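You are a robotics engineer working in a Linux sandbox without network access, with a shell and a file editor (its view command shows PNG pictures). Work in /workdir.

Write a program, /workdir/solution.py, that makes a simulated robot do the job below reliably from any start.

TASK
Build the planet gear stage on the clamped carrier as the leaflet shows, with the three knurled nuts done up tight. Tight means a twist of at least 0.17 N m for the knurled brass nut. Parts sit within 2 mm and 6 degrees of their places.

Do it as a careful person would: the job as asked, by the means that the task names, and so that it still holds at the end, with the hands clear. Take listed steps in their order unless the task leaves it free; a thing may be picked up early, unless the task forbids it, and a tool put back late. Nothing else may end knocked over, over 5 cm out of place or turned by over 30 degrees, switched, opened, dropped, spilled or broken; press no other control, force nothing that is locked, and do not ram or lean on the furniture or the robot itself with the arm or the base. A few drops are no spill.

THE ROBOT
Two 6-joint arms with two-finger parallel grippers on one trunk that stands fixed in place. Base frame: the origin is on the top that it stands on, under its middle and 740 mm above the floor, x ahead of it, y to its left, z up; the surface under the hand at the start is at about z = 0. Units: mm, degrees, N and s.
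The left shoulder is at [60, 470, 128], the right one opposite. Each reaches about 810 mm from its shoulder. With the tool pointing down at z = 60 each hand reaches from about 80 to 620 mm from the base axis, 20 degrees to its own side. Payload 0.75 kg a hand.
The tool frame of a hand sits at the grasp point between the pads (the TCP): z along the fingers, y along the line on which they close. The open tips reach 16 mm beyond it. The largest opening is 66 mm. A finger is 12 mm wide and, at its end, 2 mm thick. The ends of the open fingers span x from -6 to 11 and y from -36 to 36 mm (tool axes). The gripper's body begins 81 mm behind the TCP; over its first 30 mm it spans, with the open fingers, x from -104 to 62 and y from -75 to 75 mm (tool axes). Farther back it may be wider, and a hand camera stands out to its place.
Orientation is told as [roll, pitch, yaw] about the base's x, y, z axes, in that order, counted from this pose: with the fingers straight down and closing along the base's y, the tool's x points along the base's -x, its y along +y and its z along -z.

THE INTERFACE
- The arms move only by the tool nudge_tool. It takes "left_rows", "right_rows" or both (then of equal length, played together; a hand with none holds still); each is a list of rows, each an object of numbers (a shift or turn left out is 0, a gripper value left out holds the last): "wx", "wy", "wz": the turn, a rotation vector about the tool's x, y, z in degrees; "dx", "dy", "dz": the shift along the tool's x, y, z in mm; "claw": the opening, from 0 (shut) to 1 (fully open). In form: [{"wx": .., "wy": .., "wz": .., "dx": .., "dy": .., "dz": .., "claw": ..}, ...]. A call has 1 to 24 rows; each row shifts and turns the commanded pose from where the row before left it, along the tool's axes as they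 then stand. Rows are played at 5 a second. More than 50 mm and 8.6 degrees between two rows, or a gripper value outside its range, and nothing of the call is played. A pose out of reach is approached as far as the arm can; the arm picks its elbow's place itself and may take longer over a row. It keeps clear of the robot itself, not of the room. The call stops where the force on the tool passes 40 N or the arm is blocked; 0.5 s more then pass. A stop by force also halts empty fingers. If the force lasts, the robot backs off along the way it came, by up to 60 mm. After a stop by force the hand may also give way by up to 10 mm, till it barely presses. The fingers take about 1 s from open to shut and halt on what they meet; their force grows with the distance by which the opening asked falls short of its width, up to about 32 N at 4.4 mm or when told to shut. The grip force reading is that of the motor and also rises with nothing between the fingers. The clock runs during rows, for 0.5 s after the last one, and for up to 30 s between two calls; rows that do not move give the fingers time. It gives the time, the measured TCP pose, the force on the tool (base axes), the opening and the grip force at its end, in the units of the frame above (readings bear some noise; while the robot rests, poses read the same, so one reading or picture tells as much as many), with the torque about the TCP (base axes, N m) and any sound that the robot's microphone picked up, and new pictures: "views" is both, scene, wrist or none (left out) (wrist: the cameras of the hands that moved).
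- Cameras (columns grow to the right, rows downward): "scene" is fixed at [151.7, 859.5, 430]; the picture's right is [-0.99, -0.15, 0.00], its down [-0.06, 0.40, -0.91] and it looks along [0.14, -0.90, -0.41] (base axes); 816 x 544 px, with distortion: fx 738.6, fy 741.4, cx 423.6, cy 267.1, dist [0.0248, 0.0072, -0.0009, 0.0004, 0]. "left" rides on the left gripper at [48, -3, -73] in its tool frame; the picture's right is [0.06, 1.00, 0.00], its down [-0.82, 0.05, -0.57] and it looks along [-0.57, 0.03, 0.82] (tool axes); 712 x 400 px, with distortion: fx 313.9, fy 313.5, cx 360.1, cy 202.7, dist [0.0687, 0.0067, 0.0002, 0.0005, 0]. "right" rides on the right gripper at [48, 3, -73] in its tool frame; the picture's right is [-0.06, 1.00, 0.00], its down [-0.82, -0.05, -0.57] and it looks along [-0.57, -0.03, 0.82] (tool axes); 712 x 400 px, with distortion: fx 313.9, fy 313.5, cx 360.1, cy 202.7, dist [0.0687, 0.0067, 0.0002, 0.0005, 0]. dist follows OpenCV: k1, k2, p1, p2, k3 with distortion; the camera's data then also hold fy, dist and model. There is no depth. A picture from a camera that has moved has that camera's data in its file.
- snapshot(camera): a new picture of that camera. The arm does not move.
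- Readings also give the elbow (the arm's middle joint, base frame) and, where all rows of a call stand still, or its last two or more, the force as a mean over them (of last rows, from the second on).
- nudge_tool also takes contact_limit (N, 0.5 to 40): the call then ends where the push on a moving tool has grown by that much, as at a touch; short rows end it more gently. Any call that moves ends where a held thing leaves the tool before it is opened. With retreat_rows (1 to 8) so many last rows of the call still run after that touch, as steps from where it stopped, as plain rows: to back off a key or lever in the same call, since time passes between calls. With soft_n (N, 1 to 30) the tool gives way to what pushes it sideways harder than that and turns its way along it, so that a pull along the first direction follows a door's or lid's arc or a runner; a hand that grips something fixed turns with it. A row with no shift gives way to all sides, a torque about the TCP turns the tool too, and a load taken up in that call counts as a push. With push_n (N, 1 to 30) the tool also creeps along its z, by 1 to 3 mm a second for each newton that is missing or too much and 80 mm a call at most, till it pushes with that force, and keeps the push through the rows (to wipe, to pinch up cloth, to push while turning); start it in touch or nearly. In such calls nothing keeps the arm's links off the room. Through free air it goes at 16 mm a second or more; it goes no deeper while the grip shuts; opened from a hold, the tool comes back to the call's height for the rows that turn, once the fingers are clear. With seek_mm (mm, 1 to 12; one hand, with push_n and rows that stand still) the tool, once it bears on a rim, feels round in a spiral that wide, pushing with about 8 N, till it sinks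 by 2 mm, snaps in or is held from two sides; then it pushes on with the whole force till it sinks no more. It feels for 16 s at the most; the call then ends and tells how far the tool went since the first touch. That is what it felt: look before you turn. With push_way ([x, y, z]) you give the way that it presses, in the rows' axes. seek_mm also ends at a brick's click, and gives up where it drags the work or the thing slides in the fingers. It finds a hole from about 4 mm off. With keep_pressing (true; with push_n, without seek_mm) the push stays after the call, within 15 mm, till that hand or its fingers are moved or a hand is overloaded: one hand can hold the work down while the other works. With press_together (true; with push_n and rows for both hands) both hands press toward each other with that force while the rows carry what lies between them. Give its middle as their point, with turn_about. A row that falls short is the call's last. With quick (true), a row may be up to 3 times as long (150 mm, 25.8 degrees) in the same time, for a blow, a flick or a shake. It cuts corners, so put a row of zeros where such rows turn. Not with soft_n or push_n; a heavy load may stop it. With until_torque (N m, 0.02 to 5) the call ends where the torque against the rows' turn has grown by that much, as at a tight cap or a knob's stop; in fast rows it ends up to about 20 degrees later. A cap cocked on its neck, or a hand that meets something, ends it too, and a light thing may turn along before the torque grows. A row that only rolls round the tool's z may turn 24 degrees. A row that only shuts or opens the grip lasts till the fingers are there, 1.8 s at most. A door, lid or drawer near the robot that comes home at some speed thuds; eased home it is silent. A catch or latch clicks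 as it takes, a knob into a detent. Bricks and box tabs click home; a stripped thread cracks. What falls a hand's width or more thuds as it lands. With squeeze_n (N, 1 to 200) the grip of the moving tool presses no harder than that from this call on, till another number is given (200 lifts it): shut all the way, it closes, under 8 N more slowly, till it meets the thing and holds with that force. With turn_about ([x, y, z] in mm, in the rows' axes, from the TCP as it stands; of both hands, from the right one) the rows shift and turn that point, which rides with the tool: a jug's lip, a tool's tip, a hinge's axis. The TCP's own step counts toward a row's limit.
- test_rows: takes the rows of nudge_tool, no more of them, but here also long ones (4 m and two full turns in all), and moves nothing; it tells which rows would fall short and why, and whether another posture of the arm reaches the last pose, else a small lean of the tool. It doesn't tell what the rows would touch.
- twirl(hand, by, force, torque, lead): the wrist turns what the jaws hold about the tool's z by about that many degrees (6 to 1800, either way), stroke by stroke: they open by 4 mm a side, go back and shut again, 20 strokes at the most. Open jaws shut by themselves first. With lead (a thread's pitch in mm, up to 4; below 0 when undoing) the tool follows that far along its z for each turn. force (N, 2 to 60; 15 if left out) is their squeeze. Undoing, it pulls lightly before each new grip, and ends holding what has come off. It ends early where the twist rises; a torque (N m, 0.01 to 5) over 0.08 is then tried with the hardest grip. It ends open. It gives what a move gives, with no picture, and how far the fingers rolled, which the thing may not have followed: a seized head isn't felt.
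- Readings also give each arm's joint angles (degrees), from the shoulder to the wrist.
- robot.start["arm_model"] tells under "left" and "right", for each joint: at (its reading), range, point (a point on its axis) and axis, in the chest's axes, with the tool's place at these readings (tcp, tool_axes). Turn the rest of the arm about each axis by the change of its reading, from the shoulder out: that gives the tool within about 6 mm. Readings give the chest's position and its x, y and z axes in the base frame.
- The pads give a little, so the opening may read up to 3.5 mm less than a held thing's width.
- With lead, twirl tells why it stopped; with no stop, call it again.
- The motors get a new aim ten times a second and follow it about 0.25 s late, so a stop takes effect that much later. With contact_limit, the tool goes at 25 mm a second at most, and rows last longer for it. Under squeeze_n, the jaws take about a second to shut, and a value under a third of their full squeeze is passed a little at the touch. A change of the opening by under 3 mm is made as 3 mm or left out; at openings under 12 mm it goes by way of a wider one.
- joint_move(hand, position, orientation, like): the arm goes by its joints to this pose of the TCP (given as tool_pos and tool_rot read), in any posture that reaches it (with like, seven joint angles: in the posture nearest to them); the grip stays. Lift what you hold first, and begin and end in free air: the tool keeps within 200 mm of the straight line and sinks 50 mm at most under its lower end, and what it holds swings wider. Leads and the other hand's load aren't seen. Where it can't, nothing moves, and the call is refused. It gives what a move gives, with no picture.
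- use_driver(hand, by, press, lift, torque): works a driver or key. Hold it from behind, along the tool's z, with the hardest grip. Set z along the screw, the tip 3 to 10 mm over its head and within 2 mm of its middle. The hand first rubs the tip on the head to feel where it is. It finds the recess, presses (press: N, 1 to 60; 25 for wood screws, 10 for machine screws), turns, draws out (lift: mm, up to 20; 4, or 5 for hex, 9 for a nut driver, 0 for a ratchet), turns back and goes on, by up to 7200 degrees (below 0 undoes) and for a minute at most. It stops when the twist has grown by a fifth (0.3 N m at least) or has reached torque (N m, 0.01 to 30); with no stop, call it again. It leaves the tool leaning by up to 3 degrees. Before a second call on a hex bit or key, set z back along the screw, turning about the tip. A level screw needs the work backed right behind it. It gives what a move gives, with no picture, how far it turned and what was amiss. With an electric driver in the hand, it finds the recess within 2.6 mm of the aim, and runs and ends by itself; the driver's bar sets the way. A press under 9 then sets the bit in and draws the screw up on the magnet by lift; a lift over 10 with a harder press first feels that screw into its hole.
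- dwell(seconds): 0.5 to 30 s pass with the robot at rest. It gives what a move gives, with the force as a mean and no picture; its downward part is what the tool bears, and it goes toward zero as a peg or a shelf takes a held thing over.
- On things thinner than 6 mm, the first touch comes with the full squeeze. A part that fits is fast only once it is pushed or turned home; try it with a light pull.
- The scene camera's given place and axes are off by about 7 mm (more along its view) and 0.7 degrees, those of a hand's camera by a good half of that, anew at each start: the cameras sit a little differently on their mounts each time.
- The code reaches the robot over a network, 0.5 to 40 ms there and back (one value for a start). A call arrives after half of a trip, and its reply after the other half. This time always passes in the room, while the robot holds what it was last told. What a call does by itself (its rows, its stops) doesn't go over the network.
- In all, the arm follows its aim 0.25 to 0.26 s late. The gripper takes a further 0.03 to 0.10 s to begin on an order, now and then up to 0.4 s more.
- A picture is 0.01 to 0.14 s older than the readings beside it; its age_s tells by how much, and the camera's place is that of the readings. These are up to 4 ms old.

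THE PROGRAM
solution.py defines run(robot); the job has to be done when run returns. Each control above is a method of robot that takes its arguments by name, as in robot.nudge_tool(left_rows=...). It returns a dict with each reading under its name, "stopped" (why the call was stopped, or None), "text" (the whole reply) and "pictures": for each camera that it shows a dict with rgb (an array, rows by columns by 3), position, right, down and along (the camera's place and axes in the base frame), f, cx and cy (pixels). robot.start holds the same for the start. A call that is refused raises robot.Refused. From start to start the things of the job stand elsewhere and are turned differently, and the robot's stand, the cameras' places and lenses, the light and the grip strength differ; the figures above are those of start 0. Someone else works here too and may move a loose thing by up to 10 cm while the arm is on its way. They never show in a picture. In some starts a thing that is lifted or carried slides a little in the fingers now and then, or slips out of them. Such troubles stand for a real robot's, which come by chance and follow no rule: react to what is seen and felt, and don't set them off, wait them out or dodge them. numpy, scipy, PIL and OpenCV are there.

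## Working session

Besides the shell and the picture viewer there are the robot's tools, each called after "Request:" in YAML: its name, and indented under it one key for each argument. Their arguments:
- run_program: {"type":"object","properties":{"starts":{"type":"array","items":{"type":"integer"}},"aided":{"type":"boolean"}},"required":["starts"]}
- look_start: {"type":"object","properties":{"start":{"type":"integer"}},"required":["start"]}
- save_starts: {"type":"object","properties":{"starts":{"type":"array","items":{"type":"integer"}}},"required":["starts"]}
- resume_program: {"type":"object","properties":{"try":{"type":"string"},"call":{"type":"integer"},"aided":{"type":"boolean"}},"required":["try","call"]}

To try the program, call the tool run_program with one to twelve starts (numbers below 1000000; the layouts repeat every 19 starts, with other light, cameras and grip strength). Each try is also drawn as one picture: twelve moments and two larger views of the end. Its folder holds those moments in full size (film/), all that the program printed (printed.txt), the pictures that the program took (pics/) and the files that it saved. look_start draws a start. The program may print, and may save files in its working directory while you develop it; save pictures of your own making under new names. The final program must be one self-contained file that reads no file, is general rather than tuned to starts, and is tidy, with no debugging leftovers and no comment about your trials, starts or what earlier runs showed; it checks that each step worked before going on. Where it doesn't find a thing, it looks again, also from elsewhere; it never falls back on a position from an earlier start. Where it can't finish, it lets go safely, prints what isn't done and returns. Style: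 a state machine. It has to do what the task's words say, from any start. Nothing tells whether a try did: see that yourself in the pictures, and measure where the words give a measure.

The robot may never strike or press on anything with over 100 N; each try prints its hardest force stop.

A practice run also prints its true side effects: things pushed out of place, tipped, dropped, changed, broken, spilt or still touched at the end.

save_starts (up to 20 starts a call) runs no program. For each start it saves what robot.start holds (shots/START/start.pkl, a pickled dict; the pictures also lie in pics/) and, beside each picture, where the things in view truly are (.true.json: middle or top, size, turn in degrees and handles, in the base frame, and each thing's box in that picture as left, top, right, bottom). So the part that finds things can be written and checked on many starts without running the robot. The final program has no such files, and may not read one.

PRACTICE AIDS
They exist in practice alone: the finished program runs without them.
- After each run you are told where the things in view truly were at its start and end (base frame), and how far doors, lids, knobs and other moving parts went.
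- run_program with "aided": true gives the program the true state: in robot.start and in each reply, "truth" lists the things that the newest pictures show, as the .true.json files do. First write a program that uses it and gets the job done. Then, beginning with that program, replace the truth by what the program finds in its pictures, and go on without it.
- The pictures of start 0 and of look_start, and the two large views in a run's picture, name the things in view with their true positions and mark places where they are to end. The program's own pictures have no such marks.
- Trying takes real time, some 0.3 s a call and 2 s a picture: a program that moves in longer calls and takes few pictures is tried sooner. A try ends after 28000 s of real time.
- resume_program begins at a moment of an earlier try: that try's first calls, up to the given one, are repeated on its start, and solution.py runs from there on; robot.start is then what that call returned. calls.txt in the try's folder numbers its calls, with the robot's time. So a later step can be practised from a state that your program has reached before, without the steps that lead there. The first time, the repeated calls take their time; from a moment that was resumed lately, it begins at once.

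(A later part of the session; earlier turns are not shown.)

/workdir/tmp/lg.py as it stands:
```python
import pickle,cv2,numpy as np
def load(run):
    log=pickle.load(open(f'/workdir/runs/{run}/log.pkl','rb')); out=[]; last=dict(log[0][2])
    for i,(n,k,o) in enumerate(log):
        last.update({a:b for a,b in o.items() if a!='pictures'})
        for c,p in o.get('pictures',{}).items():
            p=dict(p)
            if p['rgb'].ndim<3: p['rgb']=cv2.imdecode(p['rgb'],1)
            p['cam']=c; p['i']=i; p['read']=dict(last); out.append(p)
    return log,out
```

```bash
cd /workdir; cat src/60* src/65*
```

```text
# ---------------------------------------------------------------- one arm

class Blocked(Exception):
    """A move could not be made, or was stopped on its way."""


class Slipped(Exception):
    """The part has left the fingers."""


class Arm:
    """Moves one hand to true poses and looks through its camera."""

    ROW_SHIFT, ROW_TURN, ROW_ROLL, ROWS = 40.0, 7.8, 23.0, 23
    EMPTY = 4.0         # shut fingers that stand wider than this hold something
    LAG = np.array([0.1, 0.0, 0.15, 0.0, -0.2, 0.0])        # by which the joints trail their command in a descent
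    PLAY = np.array([0.2, 1.1, 0.8, 0.1, 0.1, 0.1])         # what friction adds to it when they turn back

    def __init__(self, robot, hand, calibration):
        self.robot, self.hand, self.calibration = robot, hand, calibration
        self.chain = Chain(robot.start, hand)
        self.angles = np.array(robot.start[f'{hand}_joint angles'])[JOINTS]
        self.laden = False
        self.read(robot.start)
        self.resync()
        self.mount, self.mount_score = None, -1.0
        self.find_mount()

    def read(self, reply):
        angles = np.array(reply[f'{self.hand}_joint angles'])[JOINTS]
        self.calibration.travelled(self.hand, angles - self.angles)
        turn = Rotation.from_euler('xyz', reply[f'{self.hand}_tool_rot'], degrees=True).as_matrix()
        self.read_tool = pose(turn @ TOOL_DOWN, reply[f'{self.hand}_tool_pos'])
        self.angles = angles
        self.opening = reply[f'{self.hand}_opening']
        self.force = np.array(reply[f'{self.hand}_wrist_force'])
        self.torque = np.array(reply[f'{self.hand}_wrist_torque'])
        self.picture = reply.get('pictures', {}).get(self.hand)

    def resync(self):
        """After a call that chose its own end, the commanded pose is only about the measured one."""
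        self.command, self.lag, self.anchored = self.angles.copy(), self.LAG.copy(), False

    def anchor(self):
        """Makes the commanded pose known again, by a move on the spot."""
        frame = self.chain.forward(self.command)
        orientation = Rotation.from_matrix(frame[:3, :3] @ TOOL_DOWN.T).as_euler('xyz', degrees=True)
        try:
            self.read(self.robot.joint_move(hand=self.hand, position=frame[:3, 3].tolist(), orientation=orientation.tolist(),
                                            like=np.insert(self.command, 2, 0).tolist()))
        except self.robot.Refused:
            return
        self.lag, self.anchored = self.LAG.copy(), True

    @property
    def error(self):
        return self.calibration.error(self.hand, self.chain, self.angles)

    @property
    def tool(self):
        """The tool's true pose."""
        return self.chain.forward(self.angles + self.error) @ inverse(self.chain.forward(self.angles)) @ self.read_tool

    def joints_for(self, target):
        """The readings at which the tool truly has this pose."""
        angles = self.chain.solve(target)
        angles = angles - self.calibration.error(self.hand, self.chain, angles - self.error)
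        if self.chain.margins(angles).min() < -1:
            raise Blocked(f'the {self.hand} hand cannot reach {np.round(target[:3, 3])}')
        return angles

    def margins(self, targets):
        """About how far each joint stays from its limits at each of many poses."""
        return self.chain.margins(self.chain.solve(targets) - self.error)

    def within_reach(self, target):
        """The pose, drawn towards the shoulder as far as the arm's length calls for."""
        inward = unit((self.chain.shoulder - wrist_of(target)) * (1, 1, 0))
        targets = np.array([shifted(target, inward * by) for by in range(0, 200, 4)])
        return targets[np.argmax(self.margins(targets)[:, 2] > 3)]

    def nudge(self, rows, look=False, **options):
        """Plays rows; tells whether the call ran to its end."""
        if look:
            rows, options = rows + [{}], dict(options, views='wrist')
        reply = self.robot.nudge_tool(**{f'{self.hand}_rows': rows}, **options)
        self.read(reply)
        whole = not reply['stopped'] and not any('out of reach' in key for key in reply)
        if not whole:
            self.resync()
        if self.laden and (self.opening < self.EMPTY or 'left the tool' in str(reply['stopped'])):
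            raise Slipped()
        return whole

    def play(self, legs, end, opening=None, look=False, **options):
        """Sends the command through lists of poses, a call for each, to these joint angles."""
        frame, self.command = self.chain.forward(self.command), end
        for leg in legs:
            rows = [row for a, b in zip([frame] + leg, leg) for row in self.rows(a, b)]
            frame = leg[-1]
            if opening is not None and leg is legs[0]:
                rows[0]['claw'] = float(min(opening / FULL_OPENING, 1))
            for first in range(0, len(rows), self.ROWS):
                last = leg is legs[-1] and first + self.ROWS >= len(rows)
                if not self.nudge(rows[first:first + self.ROWS], look and last, **options):
                    return False
        return True

    @staticmethod
    def rows(a, b):
        """The fewest rows that lead from one pose to another."""
        step = step_between(a, b)
        count = int(max(norm(step[:3]) / 48, norm(step[3:]) / 8.4)) + 1
        frames = [stepped(a, step * share) for share in np.linspace(0, 1, count + 1)]
        steps = [inverse(here) @ there for here, there in zip(frames, frames[1:])]
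        return [dict(zip(('dx', 'dy', 'dz', 'wx', 'wy', 'wz'), map(float, np.r_[s[:3, 3], rotvec(s)]))) for s in steps]

    def path(self, start, end, inward, shares):
        """Poses between two sets of joint angles; the wrist goes straight, or by inward nearer to the shoulder."""
        first, last = self.chain.forward(start), self.chain.forward(end)
        ends = np.array([wrist_of(first), wrist_of(last)]) - self.chain.shoulder
        inner = min(200.0, *np.linalg.norm(ends[:, :2], axis=1))
        frames = []
        for share in shares:
            turn = self.chain.forward(start + share * (end - start))[:3, :3]
            out = (ends[0] + share * (ends[1] - ends[0])) * (1, 1, 0)
            place = self.chain.shoulder + unit(out) * max(norm(out) - inward * np.sin(np.pi * share), inner)
            place += HAND_LENGTH * turn[:, 2]
            frames.append(pose(turn, [*place[:2], first[2, 3] + share * (last[2, 3] - first[2, 3])]))
        return frames

    def legs(self, start, end, pace, inward):
        """The poses of the rows along a path: one eased list for each call."""
        samples = self.path(start, end, inward, np.linspace(0, 1, 13))
        steps = np.array([step_between(a, b) for a, b in zip(samples, samples[1:])])
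        length = 12 * max(np.linalg.norm(steps[:, :3], axis=1).max() / pace,
                          np.linalg.norm(steps[:, 3:], axis=1).max() / self.ROW_TURN)
        calls = int(length // 20) + 1
        for count in range(1, self.ROWS):
            speeds = np.minimum(np.minimum(np.arange(1, count + 1), np.arange(count, 0, -1)), 3) / 3
            if speeds.sum() >= length / calls:
                break
        return [self.path(start, end, inward, (call + np.cumsum(speeds) / speeds.sum()) / calls) for call in range(calls)]

    def go(self, target, pace=ROW_SHIFT, inward=0.0, **options):
        """Moves to a true pose, allowing for the joints' friction; pace is the longest step of a row."""
        goal = self.joints_for(target)
        change = goal - self.angles
        trail = self.lag - self.PLAY * (change < -0.15)
        if not self.play(self.legs(self.angles + trail, goal + trail, pace, inward), goal + trail, **options):
            raise Blocked(f'the {self.hand} arm was stopped on its way')
        telling = np.where(self.PLAY > 0.5, change, abs(change)) > 1
        self.lag = self.lag + 0.6 * np.clip(goal - self.angles, -1.5, 1.5) * telling

    def rise(self, by, pace=25.0, **options):
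        """Goes straight up as far as the arm's length allows, and from there on towards the shoulder."""
        targets = np.array([shifted(self.tool, UP * height) for height in np.linspace(0, by, 11)])
        straight = np.cumprod(self.margins(targets)[:, 2] > 3).sum()
        if 2 < straight < len(targets):
            self.go(targets[straight - 1], pace)
        self.go(self.within_reach(targets[-1]), pace, **options)

    def dip(self, target, rise=0.0, circle=0.0, twist=0.0, about=None, **options):
        """Comes straight down towards a pose, aiming off by the lag that the joints have shown.

        With rise, it first goes up to so far over the pose, so that every joint comes the same way again.
        With circle, it ends in a small round, which shakes what it holds into a hole.
        With twist, it ends in a turn to and fro about the vertical through the point about.
        """
        goal = self.joints_for(target)
        rates = self.chain.rates(goal)
        end, path = goal + self.lag, []
        if rise:
            back = np.array([0.55, 1.9, 0, 0, 0, 0])
            top = self.chain.solve(shifted(self.chain.forward(end), rise * UP))
            path = [self.command - (0, back[1] + 0.5, 0, 0, 0, 0), top - back, top - back, top]
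        start = path[-1] if path else self.command
        count = int(np.clip(abs(rates[2] @ (end - start)) / 2.5 + 1, 2, 10))
        path += [start + (end - start) * np.sin(share) for share in np.linspace(0, 1.3, count + 1)[1:-1]] + [end]
        frames = [self.chain.forward(angles) for angles in path]
        last = frames[-1]
        if circle:
            frames += [shifted(last, np.r_[polar(circle, angle), 0]) for angle in range(0, 420, 60)] + [last]
        if twist:
            frames += [spun(last, twist * share, last[:3, 3] + about - target[:3, 3])
                       for share in (0.5, 1, 0.5, 0, -0.5, -1, -0.5, 0)]
        if not self.play([frames], end, **options):
            raise Blocked(f'the {self.hand} arm was stopped on its way down')

    def learn_lag(self, target, share=0.6):
        """Takes note that the last dip should have ended at this pose."""
        miss = np.linalg.solve(self.chain.rates(self.angles), step_between(self.tool, target))
        self.lag = self.lag + share * np.clip(miss, -2.5, 2.5)

    def swing(self, angle, about, step, **options):
        """Turns the tool about the vertical through a point, step degrees a row; tells whether it got there.

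        A tool that points straight down only rolls, which leaves the other joints at rest.
        """
        rolls = lean_of(self.tool) < 3
        count = int(abs(angle) / min(step, self.ROW_ROLL if rolls else self.ROW_TURN / 1.3)) + 2
        speeds = np.minimum(np.minimum(np.arange(1, count + 1), np.arange(count, 0, -1)), 2)
        turns = angle * speeds / speeds.sum()
        if not rolls:
            trail = self.command - self.angles
            path = [self.joints_for(spun(self.tool, turn, about)) + trail for turn in np.cumsum(turns)]
            return self.play([[self.chain.forward(angles) for angles in path]], path[-1], **options)
        look = options.pop('look', False)
        self.command = self.command - (0, 0, 0, 0, 0, angle * self.chain.signs[5])
        batches = np.array_split(turns, count // self.ROWS + 1)
        return all(self.nudge([{'wz': float(-turn)} for turn in batch], look and batch is batches[-1], **options)
                   for batch in batches)

    def room_to_swing(self, about, way):
        """How many degrees the tool can turn about the vertical through a point; way is 1 or -1."""
        turns = np.arange(3, 340, 3)
        margins = self.margins(np.array([spun(self.tool, way * turn, about) for turn in turns]))
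        return 3.0 * np.cumprod(margins.min(-1) > 0.5).sum()

    @property
    def twist(self):
        """The torque (N m) with which what it holds resists a clockwise turn."""
        return float(self.torque @ self.read_tool[:3, 2] / self.read_tool[2, 2])

    def grip(self, opening, **options):
        self.laden = False
        self.nudge([{'claw': float(min(opening / FULL_OPENING, 1))}], **options)

    def raw_view(self):
        """The picture that came with the last move, or a new one."""
        if self.picture is None:
            self.picture = self.robot.snapshot(camera=self.hand)['pictures'][self.hand]
        return View(self.picture)

    def find_mount(self):
        """Finds how the camera truly sits, from the open fingers in its picture."""
        mount, score = camera_mount(self.raw_view(), self.read_tool, self.opening)
        if score > self.mount_score:
            self.mount, self.mount_score = mount, score

    def view(self):
        view = self.raw_view()
        view.camera = self.tool @ self.mount
        blank_fingers(view, self.tool, self.opening)
        return view

    def sight(self, view, shape, frame, on_carrier, scatter, least, cover=()):
        """Finds the carrier or the watched part in the view; a fit that scores least tunes the calibration."""
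        rates = self.calibration.sensitivity(self.hand, self.chain, self.angles, frame, on_carrier)
        spread = self.calibration.spread(rates, scatter)
        fit = view.find(shape, frame, spread, cover)
        if fit.score >= least:
            seen = inverse(view.camera) @ fit.pose
            self.calibration.update(rates, spread, step_between(frame, fit.pose), fit.info)
            view.camera = self.tool @ self.mount
            fit.pose = view.camera @ seen
        return fit


# ---------------------------------------------------------------- the table

class Table:
    """What is known of the table: its loose parts, and how high other things rise on it."""

    CELL, CORNER, SIZE = 8.0, np.array([-200.0, -720.0]), (125, 181)
    LEVELS = (240, 190, 150, 115, 85, 60, 40, 25, 12, 0)
    DOUBT = 0.25        # what a view takes from a part's score; a view that shows the part adds its own

    def __init__(self, calibration):
        self.calibration = calibration
        self.parts = []
        self.toppled = set()        # the kinds of which a part may not stand upright
        self.cells = self.CORNER + self.CELL * np.moveaxis(np.indices(self.SIZE), 0, -1)
        self.heights = np.full(self.SIZE, 300.0)

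    def take_in(self, view):
        """Adds what a view shows; gives the parts in it."""
        carrier = self.calibration.carrier
        base = [(x * BASE[0], y * BASE[1], z) for x in (-1, 1) for y in (-1, 1) for z in (0, 12)]
        known = grown(filled([view.project(apply(carrier, base + hoop(40, STAGE_TOP)))], view.free.shape), 6)
        view.marked = view.marked & ~known | view.warm
        found = [part for part in spot_parts(view, self.toppled)
                 if (abs(apply(inverse(carrier), part.frame[:3, 3])[:2]) > BASE - 4).any()]
        self.carve(view, known | filled([piece for part in found for piece in part.pieces(view)], known.shape))
        for part in self.parts:
            if part.shown(view) > 0.95 and norm(part.frame[:3, 3] - view.eye) < 520:
                part.score -= self.DOUBT
        for part in found:
            same = next((other for other in self.parts
                         if other.kind is part.kind and other.tilt == part.tilt and overlap(other, part)), None)
            if same:
                same.place, same.score = (same.place + part.place) / 2, same.score + part.score
                same.face(part.frame)
            else:
                self.parts.append(replace(part, score=part.score - self.DOUBT))
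        self.parts = [part for part in self.parts if part.score > 0]
        return found

    def carve(self, view, known):
        """Lowers the heights wherever the view shows the bare table, or known things, through them."""
        doubtful = view.marked | (view.cast[..., 0] > 0.08) & (view.cast[..., 2] < 0) | (view.cast[..., 2] < -0.55)
        blocked = grown(doubtful & ~grown(known, 8) | ~view.free, 4)
        for level in self.LEVELS:
            pixels = view.project(np.insert(self.cells, 2, level + 3, axis=-1).reshape(-1, 3))
            clear = view.shows(pixels)
            clear[clear] = ~blocked[tuple(np.round(pixels[clear]).astype(int).T[::-1])]
            self.heights[clear.reshape(self.SIZE) & (self.heights > level)] = level

    def forget(self, part):
        self.parts = [other for other in self.parts if not overlap(other, part)]

    def credible(self, kind):
        """The parts of a kind that the views bear out, the surest first."""
        parts = [part for part in self.parts if part.kind is kind and part.score > 0.12
                 and not any(overlap(part, other) and other.score > part.score for other in self.parts)]
        return sorted(parts, key=lambda part: -part.score)

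    def relief(self, without=None):
        """How high things rise over each cell, with the carrier and the loose parts."""
        heights = self.heights.copy()
        local = (self.cells - self.calibration.carrier[:2, 3]) @ self.calibration.carrier[:2, :2]
        radius = np.linalg.norm(local, axis=-1)
        stamps = [((abs(local) < BASE + 4).all(-1), DISC), (radius < 58, DISC + 28), (radius < 44, STAGE_TOP)]
        for part in self.parts:
            if not (without and overlap(part, without)):
                points = apply(part.frame, part.kind.hoops).reshape(-1, 3)
                reach = np.linalg.norm(points[:, :2] - part.place, axis=1).max() + 5
                stamps.append((np.linalg.norm(self.cells - part.place, axis=-1) < reach, points[:, 2].max()))
        for cells, height in stamps:
            heights[cells] = np.maximum(heights[cells], height)
        return heights

    def under(self, relief, points):
        index = np.clip(np.round((points[..., :2] - self.CORNER) / self.CELL).astype(int), 0, np.array(self.SIZE) - 1)
        return relief[index[..., 0], index[..., 1]]

    def widened(self, relief, by):
        size = 2 * round(by / self.CELL) + 1
        return cv2.dilate(relief, cv2.getStructuringElement(cv2.MORPH_ELLIPSE, (size, size)))

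    def crowding(self, relief, points):
        """How badly each set of points runs into things or comes near them."""
        cost = 0.0
        for heights, weight in ((relief, 3.0), (self.widened(relief, 16), 0.7)):
            depth = np.clip((self.under(heights, points) - points[..., 2]) / 8, 0, 1)
            cost = cost + weight * (depth.max(-1) + 8 * depth.mean(-1))
        return cost


def outlook(arm, azimuth, radius, roll):
    """A pose from which the hand's camera looks over the table; azimuth counts towards the other arm."""
    azimuth *= -np.sign(arm.chain.shoulder[1])
    turn = rot([0, 0, azimuth + roll]) @ TOOL_DOWN @ rot([0, 12, 0])
    return pose(turn, np.r_[arm.chain.shoulder[:2] + polar(radius, azimuth), 440] + HAND_LENGTH * turn[:, 2])


class Survey:
    """Keeps track of where a thing may lie unseen, and picks the views that show most of that."""

    def __init__(self, arms):
        self.spots = np.array([(x, y, 10.0) for x in range(-60, 701, 20) for y in range(-600, 601, 20)])
        apart = np.min([np.linalg.norm(self.spots[:, :2] - arm.chain.shoulder[:2], axis=1) for arm in arms], 0)
        self.area = (apart > 120) & (apart < 700) & (np.linalg.norm(self.spots, axis=1) > 90)
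        self.doubt = np.zeros(len(self.spots))
        self.outlooks = [entry for arm in arms for entry in self.outlooks_of(arm)]

    def outlooks_of(self, arm):
        view = arm.view()
        room = cv2.distanceTransform(np.pad(view.free, 1).astype(np.uint8), cv2.DIST_L2, 3)
        for tool in [outlook(arm, azimuth, radius, roll) for azimuth in (-15, 10, 35, 55, 72)
                     for radius in (130, 220, 310, 400, 480) for roll in (-70, 0, 70)]:
            if arm.margins(tool).min() > 2:
                view.camera = tool @ arm.mount
                u, v = np.clip(np.round(view.project(self.spots)) + 1, 0, np.array(room.shape[::-1]) - 1).astype(int).T
                distance = np.linalg.norm(self.spots - view.eye, axis=1)
                margin = room[v, u] * distance / view.focal[0]
                yield arm, tool, 0.9 * np.clip(margin / 40, 0, 1) * np.clip((620 - distance) / 170, 0, 1)

    def suspect(self, everywhere, near=None, spread=70.0):
        self.doubt = everywhere * self.area
        if near is not None:
            self.doubt = self.doubt + 30 * np.exp(-(np.linalg.norm(self.spots[:, :2] - near[:2], axis=1) / spread) ** 2 / 2)

    @property
    def done(self):
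        return self.doubt[self.area].mean() < 0.05

    def next_view(self, active):
        """The arm and the pose that show most for the time that it takes to get there."""
        def worth(entry):
            arm, tool, shows = entry
            step = step_between(arm.tool, tool)
            return shows @ self.doubt / (3 + max(norm(step[:3]) / 150, norm(step[3:]) / 35) + 10 * (arm is not active))

        arm, tool, shows = max(self.outlooks, key=worth)
        self.doubt = self.doubt * (1 - shows)
        return arm, tool


def locate_carrier(view):
    """The carrier's rough pose, from its blue base plate, or None."""
    tint = view.tint
    blue = (tint[..., 1] > 0.2) & (tint[..., 1] - tint[..., 0] > 0.38) & (tint[..., 2] > -1.5) & view.free
    blue = cv2.morphologyEx(blue.astype(np.uint8), cv2.MORPH_OPEN, np.ones((3, 3)))
    count, labels, stats, _ = cv2.connectedComponentsWithStats(grown(blue, 12).astype(np.uint8))
    for label in 1 + np.argsort(-stats[1:, cv2.CC_STAT_AREA])[:3]:
        pixels = np.argwhere((labels == label) & (blue > 0))[::4, ::-1]
        if len(pixels) < 50:
            break
        middle, size, angle = cv2.minAreaRect(view.on_level(pixels, 10)[:, :2].astype(np.float32))
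        yaw = wrap(angle + 90 * (size[0] > size[1]), 180)
        fit = max((view.find(CARRIER, upright(*middle, 0, turn), np.diag(np.square([12.0, 12, 8, 3, 3, 4])))
                   for turn in (0, yaw, yaw + 180)), key=lambda fit: fit.score)
        if fit.score > 0.35:
            return fit.pose
    return None
```

```bash
cd /workdir; cat src/70* dev/rec.py dev/hooks.py; cat tmp/brief.py
```

```text
# ---------------------------------------------------------------- choosing how to hold and move a part

CLEAR = 100.0           # height at which a hand and its load travel
RING_WALL = 46.6
LEANS = np.arange(-60, 45, 4)       # about the line on which the fingers close; below 0 the camera's side is low


def grasp(kind, tilt, twist, lean):
    """The tool's pose in the frame of a part that rests with this tilt, as it takes it."""
    rest = kind.rest(tilt)
    if tilt % 180:
        point = apply(rest, [0, 0, kind.height - kind.hold / 2])
        point[2] = max(point[2] - 7, 1.0)
    else:
        point = np.array([0, RING_WALL * (kind is RING), kind.height - kind.hold])
    turn = rot([0, 0, twist]) @ TOOL_DOWN @ rot([0, lean, 0])
    lowest = 0.0 if kind is NUT and not lean else 3 - 4.5 * np.clip(lean / 30, -1, 1)
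    return inverse(rest) @ pose(turn, point - turn @ [lowest, 0, TIP])


def grasps(kind, tilt):
    twists = range(0, 120, 20) if kind.period else (0, 180) if tilt or kind is RING else (0,)
    return np.array([grasp(kind, tilt, twist, lean) for twist in twists for lean in LEANS])


def headings(period, first=0.0):
    return first + np.arange(0, 360, period or 10)


def poses(part, turns):
    return np.array([replace(part, heading=heading).frame for heading in turns])


def free_runs(costs):
    """For each of the headings all round, through how many degrees it can go on clockwise."""
    steps = np.stack([np.roll(np.isfinite(costs), by, axis=-1) for by in range(costs.shape[-1])])
    return 10.0 * (np.cumprod(steps, axis=0).sum(0) - 1).clip(0)


@dataclass
class Move:
    """A way to take a part and to bring it to its slot, or else to another resting place."""

    cost: float
    arm: Arm = None
    part: Part = None
    hold: np.ndarray = None     # the tool's pose in the part's frame
    turn: float = 0.0           # the part's turn on the carrier
    rest: Part = None
    span: float = 0.0           # of a stroke, for a nut


class Planner:
    """Weighs the ways in which the arms can hold things; a cost of 1 is a slight drawback."""

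    EASE = np.array([6.0, 10, 25, 60, 20, 110])         # each joint is at ease this far from its limits
    WEIGHTS = np.array([1.0, 1, 2, 1, 1, 0.8])
    DETOUR = 3.0                                        # the cost of setting a part down and taking it anew

    def __init__(self, arms, table):
        self.arms, self.table = arms, table
        self.shunned = []       # the arms and poses with which something has failed

    def strain(self, arm, tools, lift):
        """How awkward each pose is for an arm that must come down to it from lift above; infinite if impossible."""
        margins = np.minimum(arm.margins(tools), arm.margins(shifted(tools, lift * UP)))
        cost = np.clip(1 - margins / self.EASE, 0, 1) @ self.WEIGHTS
        high = np.delete(arm.margins(shifted(tools, CLEAR * UP)), 2, axis=-1)
        for other, tool in self.shunned:
            alike = np.clip(np.einsum('...ij,ij', tools[..., :3, :3], tool[:3, :3]) - 2, 0, 1) ** 5
            cost = cost + 3 * alike * (other is arm) * (np.linalg.norm(tools[..., :3, 3] - tool[:3, 3], axis=-1) < 60)
        return np.where(np.minimum(margins.min(-1), high.min(-1) + 1) > 1.5, cost, np.inf)

    def body_cost(self, tools, relief):
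        points = apply_all(shifted(tools, -10 * UP), BODY)
        return np.where(points[..., 2].min(-1) > -7, self.table.crowding(relief, points), np.inf)

    def at_table(self, arm, part, turns, holds, relief):
        """The cost of holding a resting part, for each hold and each heading."""
        tools = poses(part, turns) @ holds[:, None]
        cost = self.strain(arm, tools, 40) + np.where(lean_of(tools) < 61, lean_of(tools) / 25, np.inf)
        tools = tools[np.isfinite(cost)]
        fingers = apply_all(shifted(tools, 2 * UP), finger_points(min(part.span + 20, FULL_OPENING)))
        cost[np.isfinite(cost)] += self.body_cost(tools, relief) + self.table.crowding(relief, fingers)
        return cost

    def at_carrier(self, arm, slot, built, holds, height, relief):
        """The cost of holding a part at a height in its slot, for each hold and each heading."""
        local = np.array([slot.frame(np.eye(4), height, turn) for turn in headings(slot.kind.period)]) @ holds[:, None]
        tools = self.table.calibration.carrier @ local
        lean = lean_of(tools)
        cost = self.strain(arm, tools, slot.clear - height) + np.where(lean < 41, lean / 8 + ((lean - 14).clip(0) / 7) ** 2, np.inf)
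        able = np.isfinite(cost)
        if able.any():
            room = built.gap(apply_all(local[able], finger_points(slot.kind.width + 6))).min(-1)
            short = min(room.max(), 6) - room
            cost[able] += self.body_cost(tools[able], relief) + short.clip(0) / 2 + 2 * np.minimum(short, 1.5 - room).clip(0)
        return cost

    def fetch(self, slot, built, parts, active):
        """The best move that brings one of the parts to the slot, or nearer to that."""
        holds, relief = grasps(slot.kind, 0), self.table.relief()
        placing = {arm: self.at_carrier(arm, slot, built, holds, slot.loose, relief) for arm in self.arms}
        if slot.kind is NUT:
            placing = {arm: cost + 60 / (free_runs(cost) + 10) for arm, cost in placing.items()}
        best, picks = Move(np.inf), []
        for part in parts:
            holds, turns, relief = grasps(part.kind, part.tilt), headings(part.period, part.heading), self.table.relief(part)
            for arm in self.arms:
                picking = self.at_table(arm, part, turns, holds, relief) + 0.3 * (arm is not active)
                ways = [Move(costs.min(), arm, replace(part, heading=turns[costs.argmin()]), hold)
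                        for costs, hold in zip(picking, holds)]
                picks.append([way for way in ways if np.isfinite(way.cost)])
                for way, costs in zip(ways, placing[arm] if not part.tilt else ()):
                    if way.cost + costs.min() < best.cost:
                        best = replace(way, cost=way.cost + costs.min(), turn=headings(part.period)[costs.argmin()])
        onward = {arm: cost.min() + self.DETOUR for arm, cost in placing.items()}
        for ways in picks:
            if ways and min(onward.values()) + min(way.cost for way in ways) < best.cost:
                best = min(best, self.shift(ways, onward), key=lambda move: move.cost)
        return best

    def shift(self, ways, onward):
        """The best move to a free spot of the table for a part that one arm holds in one of these ways.

        onward is what it then costs each arm to bring the part from there to its slot.
        """
        arm, part, kind = ways[0].arm, ways[0].part, ways[0].part.kind
        holds, relief = np.array([way.hold for way in ways]), self.table.relief(part)
        spots = self.table.cells[::4, ::4][self.table.widened(relief, kind.radius + 40)[::4, ::4] < 20]
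        over = np.array([pose(TOOL_DOWN, [*spot, 30]) for spot in spots]).reshape(-1, 4, 4)
        ease = {other: self.strain(other, over, 60) for other in self.arms}
        later = np.min([onward[other] + ease[other] for other in self.arms], 0) + np.linalg.norm(spots - part.place, axis=1) / 400
        lying = kind.tilts[1:2]
        askew = 0.4 * np.degrees(np.arctan2(kind.profile[0][0], kind.height / 2))
        best, tried = Move(np.inf), []
        for index in np.argsort(later + ease[arm]):
            if len(tried) == 8:
                break
            if any(norm(spots[index] - spot) < 60 for spot in tried):
                continue
            tried.append(spots[index])
            for tilt in lying if part.tilt == 180 else (0, askew, *lying) if part.tilt else (0,):
                rest, turns = Part(kind, tilt, spots[index]), headings(0)
                cost = self.at_table(arm, rest, turns, holds, relief) + later[index] + 0.5 * (tilt == askew)
                cost += np.array([way.cost for way in ways])[:, None]
                if tilt in lying:
                    cost += 4 * self.DETOUR + self.at_table(arm, rest, turns, grasp(kind, tilt, 180, -44)[None], relief)
                way, turn = np.unravel_index(cost.argmin(), cost.shape)
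                if cost.min() < best.cost:
                    best = replace(ways[way], cost=cost.min(), rest=replace(rest, heading=turns[turn]))
        return best

    def strokes(self, slot, built, active):
        """The best way to turn a nut on its stud."""
        best, holds = Move(np.inf), grasps(NUT, 0)
        for arm in self.arms:
            costs = self.at_carrier(arm, slot, built, holds, slot.seat, self.table.relief())
            runs = free_runs(np.where(costs < costs.min(1, keepdims=True) + 5, costs, np.inf))
            for hold, cost, run in zip(holds, costs, runs):
                total = cost.min() + 500 / (run.max() + 1) + 0.5 * (arm is not active)
                if total < best.cost:
                    best = Move(total, arm, hold=hold, turn=headings(0)[run.argmax()], span=run.max())
        return best

    def inward(self, arm, target, points):
        """How far the arm should draw in on its way to a pose, for the sake of these points of the hand."""
        def cost(inward):
            tools = np.array(arm.path(arm.angles, arm.joints_for(target), inward, np.linspace(0, 1, 16)))
            past = np.clip(-arm.chain.margins(arm.chain.solve(tools)).min(), 0, 10)
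            return self.table.crowding(relief, apply_all(tools, points)).sum() + 3 * past + inward / 100

        relief = self.table.relief()
        return min((0, 70, 150), key=cost)


import pickle, time, os, sys
np.set_printoptions(precision=1,suppress=True,linewidth=200)
_f=open('out.txt','w') if '/runs/' in os.getcwd() else sys.stdout
class Rec:
    now=None
    def __init__(s,robot,n=0):
        s.r=robot; s.n=n; s.Refused=robot.Refused; s.start=robot.start; s.log=[('start',{},s.strip(robot.start))]; s.t=0; s.t0=time.time(); s.last=dict(robot.start); Rec.now=s
    def strip(s,o): return {**o,'pictures':{a:{x:y for x,y in b.items() if x!='rgb'} for a,b in o.get('pictures',{}).items()}}
    def __getattr__(s,n):
        if n.startswith('__'): raise AttributeError(n)
        def f(**k):
            o=getattr(s.r,n)(**k); s.n+=1; s.log.append((n,k,s.strip(o))); s.t=o.get('t',s.t); s.last.update(o); return o
        return f
    def __reduce__(s): return (_rec,())
    def save(s): pickle.dump(s.log,open('log.pkl','wb'))
def _rec(): return Rec.now
def trace(*a):
    r=Rec.now; _f.write('%d %.0fs '%(r.n,r.t)+' '.join('%.2f'%x if isinstance(x,float) else str(x) for x in a)+'\n'); _f.flush()
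def shot(name,view,items):
    im=(255*(np.clip(view.rgb[...,::-1],0,255)/255)**.75).astype(np.uint8); im=cv2.resize(im,None,fx=2,fy=2,interpolation=cv2.INTER_CUBIC)
    for it in items:
        p,t,w=view.edges(*it)
        if len(p)==0: continue
        off,tr,_=view.match(it[1],p,t,w,2)
        for (u,v),t in zip(view.project(apply(it[1],p))*2+.5,tr/w): cv2.circle(im,(int(u*16),int(v*16)),12,(0,255,0) if t>.4 else (0,0,255),-1,cv2.LINE_AA,4)
    os.makedirs('ov',exist_ok=True); cv2.imwrite('ov/%04d_%s.jpg'%(Rec.now.n,name),im)
NAMES={'planet pin':'pin','flanged bronze bush':'bush','planet gear':'planet','toothed ring gear':'ring','sun gear shaft':'sun','carrier top plate':'plate','sun shaft bearing':'bearing','knurled brass nut':'nut'}
def truth(name,near,within=40):
    T=[t for t in Rec.now.last.get('truth',[]) if NAMES.get(t['name'])==name and norm(np.subtract(t['centre'][:2],near[:2]))<within]
    if not T: return None
    t=min(T,key=lambda t:norm(np.subtract(t['centre'][:2],near[:2]))); return (t['centre'],t['foot_top_z'],t['tilt'],t['yaw'])
class _P(pickle.Pickler):
    def persistent_id(s,o):
        if isinstance(o,type) and globals().get(o.__name__) is o and o.__module__==_P.__module__: return ('c',o.__name__)
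        if isinstance(o,Kind): return ('k',o.name)
        if isinstance(o,Rec): return ('r','')
        if isinstance(o,State): return ('s',o.name)
class _U(pickle.Unpickler):
    def persistent_load(s,p): return globals()[p[1]] if p[0]=='c' else Rec.now if p[0]=='r' else State[p[1]] if p[0]=='s' else next(k for k in KINDS if k.name==p[1])
import io
def _make(c,d):
    o=object.__new__(c); o.__dict__.update(d); return o
class _P(_P):
    def persistent_id(s,o):
        if o is _make: return ('c','_make')
        return super().persistent_id(o)
    def reducer_override(s,o):
        if not isinstance(o,type) and type(o).__module__==_P.__module__ and hasattr(o,'__dict__') and not callable(o): return (_make,(type(o),{}),{k:v for k,v in o.__dict__.items() if k not in('picture','last_view')})
        return NotImplemented
def dump(o,name):
    with open(name,'wb') as f: _P(f).dump(o)
def undump(name): return _U(open(name,'rb')).load()
import functools,traceback
def wrap_method(cls,name,after):
    f=getattr(cls,name)
    @functools.wraps(f)
    def g(s,*a,**k):
        o=f(s,*a,**k); after(s,o,*a,**k); return o
    setattr(cls,name,g)
def tru(job,near):
    t=truth(job.slot.kind.name,near,25) if job.todo else None
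    return '' if t is None else 'TRUE %s %s t%s'%(np.array(t[0][:2]),t[1],t[2])
JOB=[None]
def _sight(a,fit,view,shape,frame,on_carrier,scatter,least,cover=()):
    trace('  see','car' if on_carrier else 'part','%.2f n%d'%(fit.score,fit.count),step_between(frame,fit.pose)[[0,1,2,5]],'' if on_carrier else tru(JOB[0],fit.pose[:3,3]))
    if not on_carrier or fit.score<.4: shot('car' if on_carrier else 'part',view,[(shape,fit.pose,cover)])
wrap_method(Arm,'sight',_sight)
def _dip(a,o,target,rise=0,circle=0,twist=0,**k):
    j=JOB[0]; x=''
    if j.held is not None and not j.move.rest: x='h %.1f off %.1f tilt %.1f'%(j.height-j.slot.entry,j.offset,tilt_of(a.tool@j.held))
    trace('  dip','r'*bool(rise)+'c'*bool(circle)+'t'*bool(twist),step_between(target,a.tool)[:3],x,'F',a.force)
wrap_method(Arm,'dip',_dip)
wrap_method(Arm,'grip',lambda a,o,opening,**k: trace('  grip %.0f -> %.1f'%(opening,a.opening)))
wrap_method(Arm,'swing',lambda a,o,angle,*r,**k: trace('  swing %.0f'%angle,o,'twist %.2f'%a.twist,'open %.1f'%a.opening,'z %.1f'%a.tool[2,3],'F',a.force) if abs(angle)>3 else None)
def _nudge(a,whole,rows,*r,**k):
    if not whole: o=Rec.now.log[-1][2]; trace('  STOP',str(o['stopped'])[:110],[x[:150] for x in o if 'reach' in x])
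    if rows==[{}]*3: trace('    twist %.2f'%a.twist,'open %.1f'%a.opening)
wrap_method(Arm,'nudge',_nudge)
_find=View.find; FITS=[]
def _f2(s,*a,**k): o=_find(s,*a,**k); FITS.append((a[0],o)); del FITS[:-4]; return o
View.find=_f2
_held=Job.see_held
def _h2(j,view):
    before=j.held; _held(j,view); trace('  held %.2f/%.2f n%d'%(FITS[-2][1].score,FITS[-1][1].score,FITS[-1][1].count),step_between(before,j.held)); shot('held',view,[(j.move.part.shape,j.arm.tool@j.held@pose(None,UP*j.slot.kind.height/2))])
Job.see_held=_h2
def _placed(j,fit,view,height,leeway):
    trace('  placed %.2f n%d'%(fit.score,fit.count),step_between(j.slot_pose(j.slot.seat),fit.pose),tru(j,fit.pose[:3,3])); shot('placed',view,[(j.slot.kind.shape,fit.pose,[(j.built,j.carrier)])])
wrap_method(Job,'see_placed',_placed)
def _take(t,found,view):
    if t.toppled:
        trace('  found',[(p.kind.name,p.tilt,round(float(p.score),2),p.place.round().tolist()) for p in found if p.kind in t.toppled]); shot('found',view,[(p.shape,p.middle) for p in found])
    a=JOB[0].arm; os.makedirs('vw',exist_ok=True); pickle.dump(dict(camera=view.camera,tool=a.tool,opening=a.opening,truth=Rec.now.last.get('truth'),png=cv2.imencode('.png',view.rgb.astype(np.uint8))[1],pic={k:x for k,x in a.picture.items() if k!='rgb'},carrier=t.calibration.carrier),open('vw/%04d.pkl'%Rec.now.n,'wb')) if t.toppled else None
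wrap_method(Table,'take_in',_take)
wrap_method(Job,'setback',lambda j,o,state,trouble: trace('SETBACK',j.setbacks,trouble,'at',j.arm.tool[:3,3]))
def _fetch(p,m,slot,built,parts,active):
    if m.arm: trace('PLAN',slot.kind.name,m.arm.hand,'cost %.1f'%m.cost,'at',m.part.place,'tilt',m.part.tilt,'score %.2f'%m.part.score,'lean %.0f'%lean_of(m.part.frame@m.hold),'-> %s tilt %.0f lean %.0f'%(m.rest.place,m.rest.tilt,lean_of(m.rest.frame@m.hold)) if m.rest else '')
    else: trace('NOPLAN',slot.kind.name,[(q.place,q.tilt,q.score) for q in parts])
wrap_method(Planner,'fetch',_fetch)
wrap_method(Planner,'strokes',lambda p,m,*a: trace('STROKES',m.arm and m.arm.hand,m.cost,m.span,m.arm and lean_of(m.hold)))
_step=Job.step
def _s2(j):
    if j.state in (State.CHOOSE,State.CARRY,State.TIGHTEN,State.LOST,State.SET_DOWN,State.CHECK): dump(j,'ck_%d.pkl'%Rec.now.n); Rec.now.save()
    trace('STATE',j.state.name,16-len(j.todo)); _step(j)
Job.step=_s2
def run(robot):
    r=Rec(robot)
    try:
        if 'arm_model' not in robot.start or robot.start['t']>0:
            name,n=open('/workdir/dev/resume.txt').read().split(); job=undump(f'/workdir/runs/{name}/ck_{n}.pkl'); r.n=int(n)
            for a in job.arms: a.read(robot.start)
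        else: job=Job(r)
        JOB[0]=job; globals().get('prepare',lambda job:None)(job); job.run(); trace('END',len(job.todo),job.trouble)
    except Exception:
        trace(traceback.format_exc()); print('CRASH')
    finally:
        r.save(); print(round(time.time()-r.t0),round(r.t))
import sys,re
# compact view of an e5 trace: brief.py run from to
L=open(f'/workdir/runs/{sys.argv[1]}/out.txt').read().split('\n'); a,b=int(sys.argv[2]),int(sys.argv[3]); pat=sys.argv[4] if len(sys.argv)>4 else '.'
n=0
for l in L:
    m=re.match(r'(\d+) \d+s (.*)',l)
    if m: n=int(m[1]); l=m[1]+' '+m[2]
    if a<=n<=b and re.search(pat,l): print(re.sub(r'\[ ','[',re.sub(r' +',' ',l)).replace('np.int64','').replace('.0,',',').replace('.0]',']')[:230])
```

```bash
cd /workdir; python tmp/brief.py 014_start96 0 70 'STATE|PLAN|SETBACK|found' | head -60; ls runs/014_start96/vw | head -30
```

```text
0 STATE LOCATE 0
8 STATE CALIBRATE 0
13 STATE SEARCH 0
32 STATE CHOOSE 0
32 PLAN pin left cost 2.0 at [284.7 139.2] tilt 0 score 2.21 lean 8 
32 STATE APPROACH 0
34 STATE GRASP 0
37 STATE CARRY 0
39 STATE INSERT 0
41 STATE LOWER 0
44 STATE CHECK 0
45 STATE PRESS 0
49 STATE CHECK 0
50 STATE CHOOSE 1
50 PLAN pin left cost 4.2 at [117.8 76.1] tilt 0 score 1.14 lean 16 
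50 STATE APPROACH 1
51 SETBACK 1 it was not where it had been seen at [153.1 78.8 143.5]
51 STATE SEARCH 1
52 STATE CHOOSE 1
52 PLAN pin left cost 10.9 at [67.7 50.7] tilt 0 score 1.14 lean 36 -> [280. 16.] tilt 0 lean 36
52 STATE APPROACH 1
55 STATE GRASP 1
58 STATE SET_DOWN 1
63 SETBACK 2 it could not be brought within easy reach at [275.8 19.5 76.9]
63 STATE CHOOSE 1
63 PLAN pin right cost 3.1 at [278.1 16.9] tilt 0 score 1.00 lean 12 
63 STATE APPROACH 1
66 found [('pin', 0, 0.75, [118, 76]), ('pin', 0, 0.67, [280, 22]), ('pin', 90, 0.35, [96, 86])]
67 STATE GRASP 1
0066.pkl
0083.pkl
0084.pkl
0085.pkl
0086.pkl
0087.pkl
0089.pkl
0091.pkl
0093.pkl
0094.pkl
0095.pkl
0096.pkl
0097.pkl
0098.pkl
0099.pkl
0100.pkl
0101.pkl
0102.pkl
0103.pkl
0104.pkl
0105.pkl
```

```bash
cd /workdir; cat tmp/lib.py tmp/sv.py tmp/mont.py; python tmp/brief.py 014_start100 95 200 'STATE|PLAN|SETBACK|found|placed' | head -120 | cut -c1-170
```

```text
import glob,sys
for _f in sorted(glob.glob('/workdir/src/[0-9]*.py')): exec(compile(open(_f).read(),_f,'exec'))
from lg import load
from mont import mont
np.set_printoptions(precision=2,suppress=True,linewidth=200)
def overlay(view,items,box=None,zoom=3,gam=.8):
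    """items: (shape,frame,cover)"""
    pts=[]
    for it in items:
        p,t,w=view.edges(*it)
        if len(p)==0: pts.append((np.zeros((0,2)),[])); continue
        off,tr,_=view.match(it[1],p,t,w,1.5); pts.append((view.project(apply(it[1],p)),tr/w))
    if box is None:
        a=np.vstack([p for p,_ in pts]); box=np.r_[a.min(0)-8,a.max(0)+8]
    u0,v0,u1,v1=box
    if zoom>20: zoom=zoom/max(u1-u0,v1-v0)
    M=np.array([[zoom,0,-u0*zoom],[0,zoom,-v0*zoom]],float)
    im=cv2.warpAffine(view.rgb[...,::-1].copy(),M,(int((u1-u0)*zoom),int((v1-v0)*zoom)),flags=cv2.INTER_CUBIC)
    im=(255*(np.clip(im,0,255)/255)**gam).astype(np.uint8)
    for p,tr in pts:
        for (u,v),t in zip(p,tr): cv2.circle(im,(int((u-u0)*zoom*16),int((v-v0)*zoom*16)),14,(0,255,0) if t>.4 else (0,0,255),-1,cv2.LINE_AA,4)
    return im
from lib import *
import pickle,glob
NAMES={'planet pin':'pin','flanged bronze bush':'bush','planet gear':'planet','toothed ring gear':'ring','sun gear shaft':'sun','carrier top plate':'plate','sun shaft bearing':'bearing','knurled brass nut':'nut'}
RUNS=sorted(glob.glob('/workdir/runs/01[23]_*'))
def views(d):
    D=pickle.load(open(d+'/views.pkl','rb')); T={}
    for e in D:
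        for t in e['truth'] or []:
            if t['name'] in NAMES: T[NAMES[t['name']],round(t['centre'][0]/4),round(t['centre'][1]/4)]=t
    T=[(k[0],np.array(t['centre']),t) for k,t in T.items()]
    for e in D:
        v=View({**e['pic'],'rgb':cv2.imdecode(e['png'],1)}); v.camera=e['camera']; blank_fingers(v,e['tool'],e['opening']); v.e=e
        yield v,T
K={k.name:k for k in KINDS}
import sys, cv2, numpy as np
def mont(files, out, cols=2, scale=1.0):
    ims=[cv2.imread(f) if isinstance(f,str) else f for f in files]
    ims=[cv2.resize(i,None,fx=scale,fy=scale,interpolation=cv2.INTER_AREA if scale<1 else cv2.INTER_CUBIC) if scale!=1 else i for i in ims]
    h=max(i.shape[0] for i in ims); w=max(i.shape[1] for i in ims)
    rows=(len(ims)+cols-1)//cols
    M=np.zeros((rows*h,cols*w,3),np.uint8)
    for k,i in enumerate(ims):
        M[k//cols*h:k//cols*h+i.shape[0], k%cols*w:k%cols*w+i.shape[1]]=i
    cv2.imwrite(out,M)
if __name__=='__main__':
    mont(sys.argv[4:], sys.argv[1], int(sys.argv[2]), float(sys.argv[3]))
96 STATE CHECK 3
97 placed 0.65 n92 [0. -0.3 1.5 0.6 0.7 0. ] TRUE [312. 25.] [24, 43] t0
97 placed 0.69 n98 [0.1 -0.6 3.4 0.9 0.8 0. ] TRUE [312. 25.] [24, 43] t0
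97 STATE PRESS 3
101 STATE CHECK 3
102 placed 0.62 n90 [0. -0.3 1. -0.8 0.6 0. ] TRUE [312. 25.] [24, 43] t0
102 placed 0.62 n98 [0. -0.6 3.3 -0.1 0.9 0. ] TRUE [312. 25.] [24, 43] t0
102 STATE CHOOSE 4
102 PLAN bush right cost 2.4 at [422.6 -13.9] tilt 0 score 2.71 lean 4 
102 STATE APPROACH 4
104 STATE GRASP 4
109 STATE CARRY 4
111 STATE INSERT 4
113 STATE LOWER 4
118 STATE CHECK 4
119 placed 0.69 n97 [0.4 -0.1 1.5 0.1 0.3 -0. ] TRUE [272. 49.] [24, 43] t0
119 placed 0.70 n100 [0.8 0.1 3.3 0.2 0.2 -0. ] TRUE [272. 49.] [24, 43] t0
119 STATE PRESS 4
123 STATE CHECK 4
124 placed 0.67 n93 [0.2 -0.2 1.1 -0.6 0.5 -0. ] TRUE [272. 49.] [24, 43] t0
124 placed 0.67 n99 [0.4 -0.1 3.1 -0.9 0.6 -0. ] TRUE [272. 49.] [24, 43] t0
124 STATE CHOOSE 5
124 PLAN bush left cost 2.8 at [101.5 200.4] tilt 0 score 1.62 lean 12 
124 STATE APPROACH 5
127 SETBACK 1 it was not where it had been seen at [129. 207.5 129.5]
127 STATE SEARCH 5
128 STATE CHOOSE 5
128 PLAN bush left cost 2.6 at [100.9 193.9] tilt 0 score 0.24 lean 12 
128 STATE APPROACH 5
129 SETBACK 2 it was not where it had been seen at [128.2 191.8 132.1]
129 STATE SEARCH 5
130 STATE CHOOSE 5
130 PLAN bush left cost 2.6 at [100.6 194.2] tilt 0 score 0.35 lean 12 
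130 STATE APPROACH 5
131 SETBACK 3 it was not where it had been seen at [128.8 194.6 132.4]
131 STATE SEARCH 5
132 STATE CHOOSE 5
132 PLAN bush left cost 2.5 at [100.9 194.1] tilt 0 score 0.26 lean 12 
132 STATE APPROACH 5
133 SETBACK 4 it was not where it had been seen at [127.6 195.6 133. ]
133 STATE SEARCH 5
134 STATE CHOOSE 5
134 PLAN bush left cost 2.6 at [100.6 194.3] tilt 0 score 0.29 lean 12 
134 STATE APPROACH 5
135 SETBACK 5 it was not where it had been seen at [126.9 194.9 130.3]
135 STATE SEARCH 5
136 STATE CHOOSE 5
136 PLAN bush left cost 2.5 at [101.2 194.2] tilt 0 score 0.25 lean 12 
136 STATE APPROACH 5
137 SETBACK 6 it was not where it had been seen at [128.8 195.9 131. ]
137 STATE SEARCH 5
138 STATE CHOOSE 5
138 PLAN bush left cost 2.5 at [101.1 194.1] tilt 0 score 0.37 lean 12 
138 STATE APPROACH 5
139 SETBACK 7 it was not where it had been seen at [128.9 195.4 130.1]
139 STATE SEARCH 5
140 STATE CHOOSE 5
140 PLAN bush left cost 2.5 at [100.8 194.3] tilt 0 score 0.23 lean 12 
140 STATE APPROACH 5
141 SETBACK 8 it was not where it had been seen at [127.1 196.2 131.4]
141 STATE SEARCH 5
142 STATE CHOOSE 5
142 PLAN bush left cost 2.5 at [100.8 194.5] tilt 0 score 0.28 lean 12 
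142 STATE APPROACH 5
143 SETBACK 9 it was not where it had been seen at [129.7 200.1 129.3]
143 STATE SEARCH 5
144 STATE CHOOSE 5
144 PLAN bush left cost 2.6 at [100.8 194. ] tilt 0 score 0.36 lean 12 
144 STATE APPROACH 5
146 STATE GRASP 5
149 STATE CARRY 5
151 STATE INSERT 5
153 STATE LOWER 5
158 STATE CHECK 5
159 placed 0.49 n103 [-0.5 0.3 1.2 0.8 0. 0. ] TRUE [271. 2.] [24, 43] t0
159 placed 0.53 n111 [-0.7 0.4 4.2 -0.3 0.7 0. ] TRUE [271. 2.] [24, 43] t0
159 STATE PRESS 5
163 STATE CHECK 5
164 placed 0.53 n100 [-0.3 -0. 1.2 0.7 0.5 -0. ] TRUE [272. 2.] [24, 43] t0
164 placed 0.54 n103 [-0.5 0. 3.6 0.5 0.2 -0. ] TRUE [272. 2.] [24, 43] t0
164 STATE PRESS 5
169 STATE CHECK 5
170 placed 0.57 n99 [-0.4 -0.1 2.2 0.1 0.7 -0. ] TRUE [272. 1.] [24, 43] t0
170 placed 0.57 n106 [-0.6 -0. 4.1 0.3 0.5 -0. ] TRUE [272. 1.] [24, 43] t0
170 STATE PRESS 5
174 STATE CHECK 5
175 placed 0.14 n102 [-0.2 -0.2 -0.4 0.4 -0.1 -0. ] TRUE [272. 1.] [90, 110] t0
175 placed 0.16 n105 [-0.2 -0.3 5. -0.2 0.1 -0. ] TRUE [272. 1.] [90, 110] t0
176 placed 0.24 n85 [2.3 -2.5 5.5 2.2 1.9 0. ] TRUE [273. 0.] [43, 69] t17
176 placed 0.24 n104 [2.1 -2. 9.2 2.8 2.2 0. ] TRUE [273. 0.] [43, 69] t17
177 placed 0.17 n103 [0.2 -0.5 0.3 0.3 0.1 -0. ] TRUE [273. 0.] [43, 69] t17
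177 placed 0.17 n109 [0.3 -0.3 6. 0.3 -0.1 -0. ] TRUE [273. 0.] [43, 69] t17
177 SETBACK 10 it was not seen in its place at [280.1 1. 107. ]
177 STATE LOST 5
178 STATE SEARCH 5
179 found []
180 found []
181 found []
182 found []
183 found []
184 found []
186 found []
187 found []
188 found []
189 found []
190 found []
192 found []
192 STATE CHOOSE 5
192 NOPLAN bush []
192 SETBACK 14 it was not found at [230.9 515.8 249. ]
194 END 11 it was not found
```

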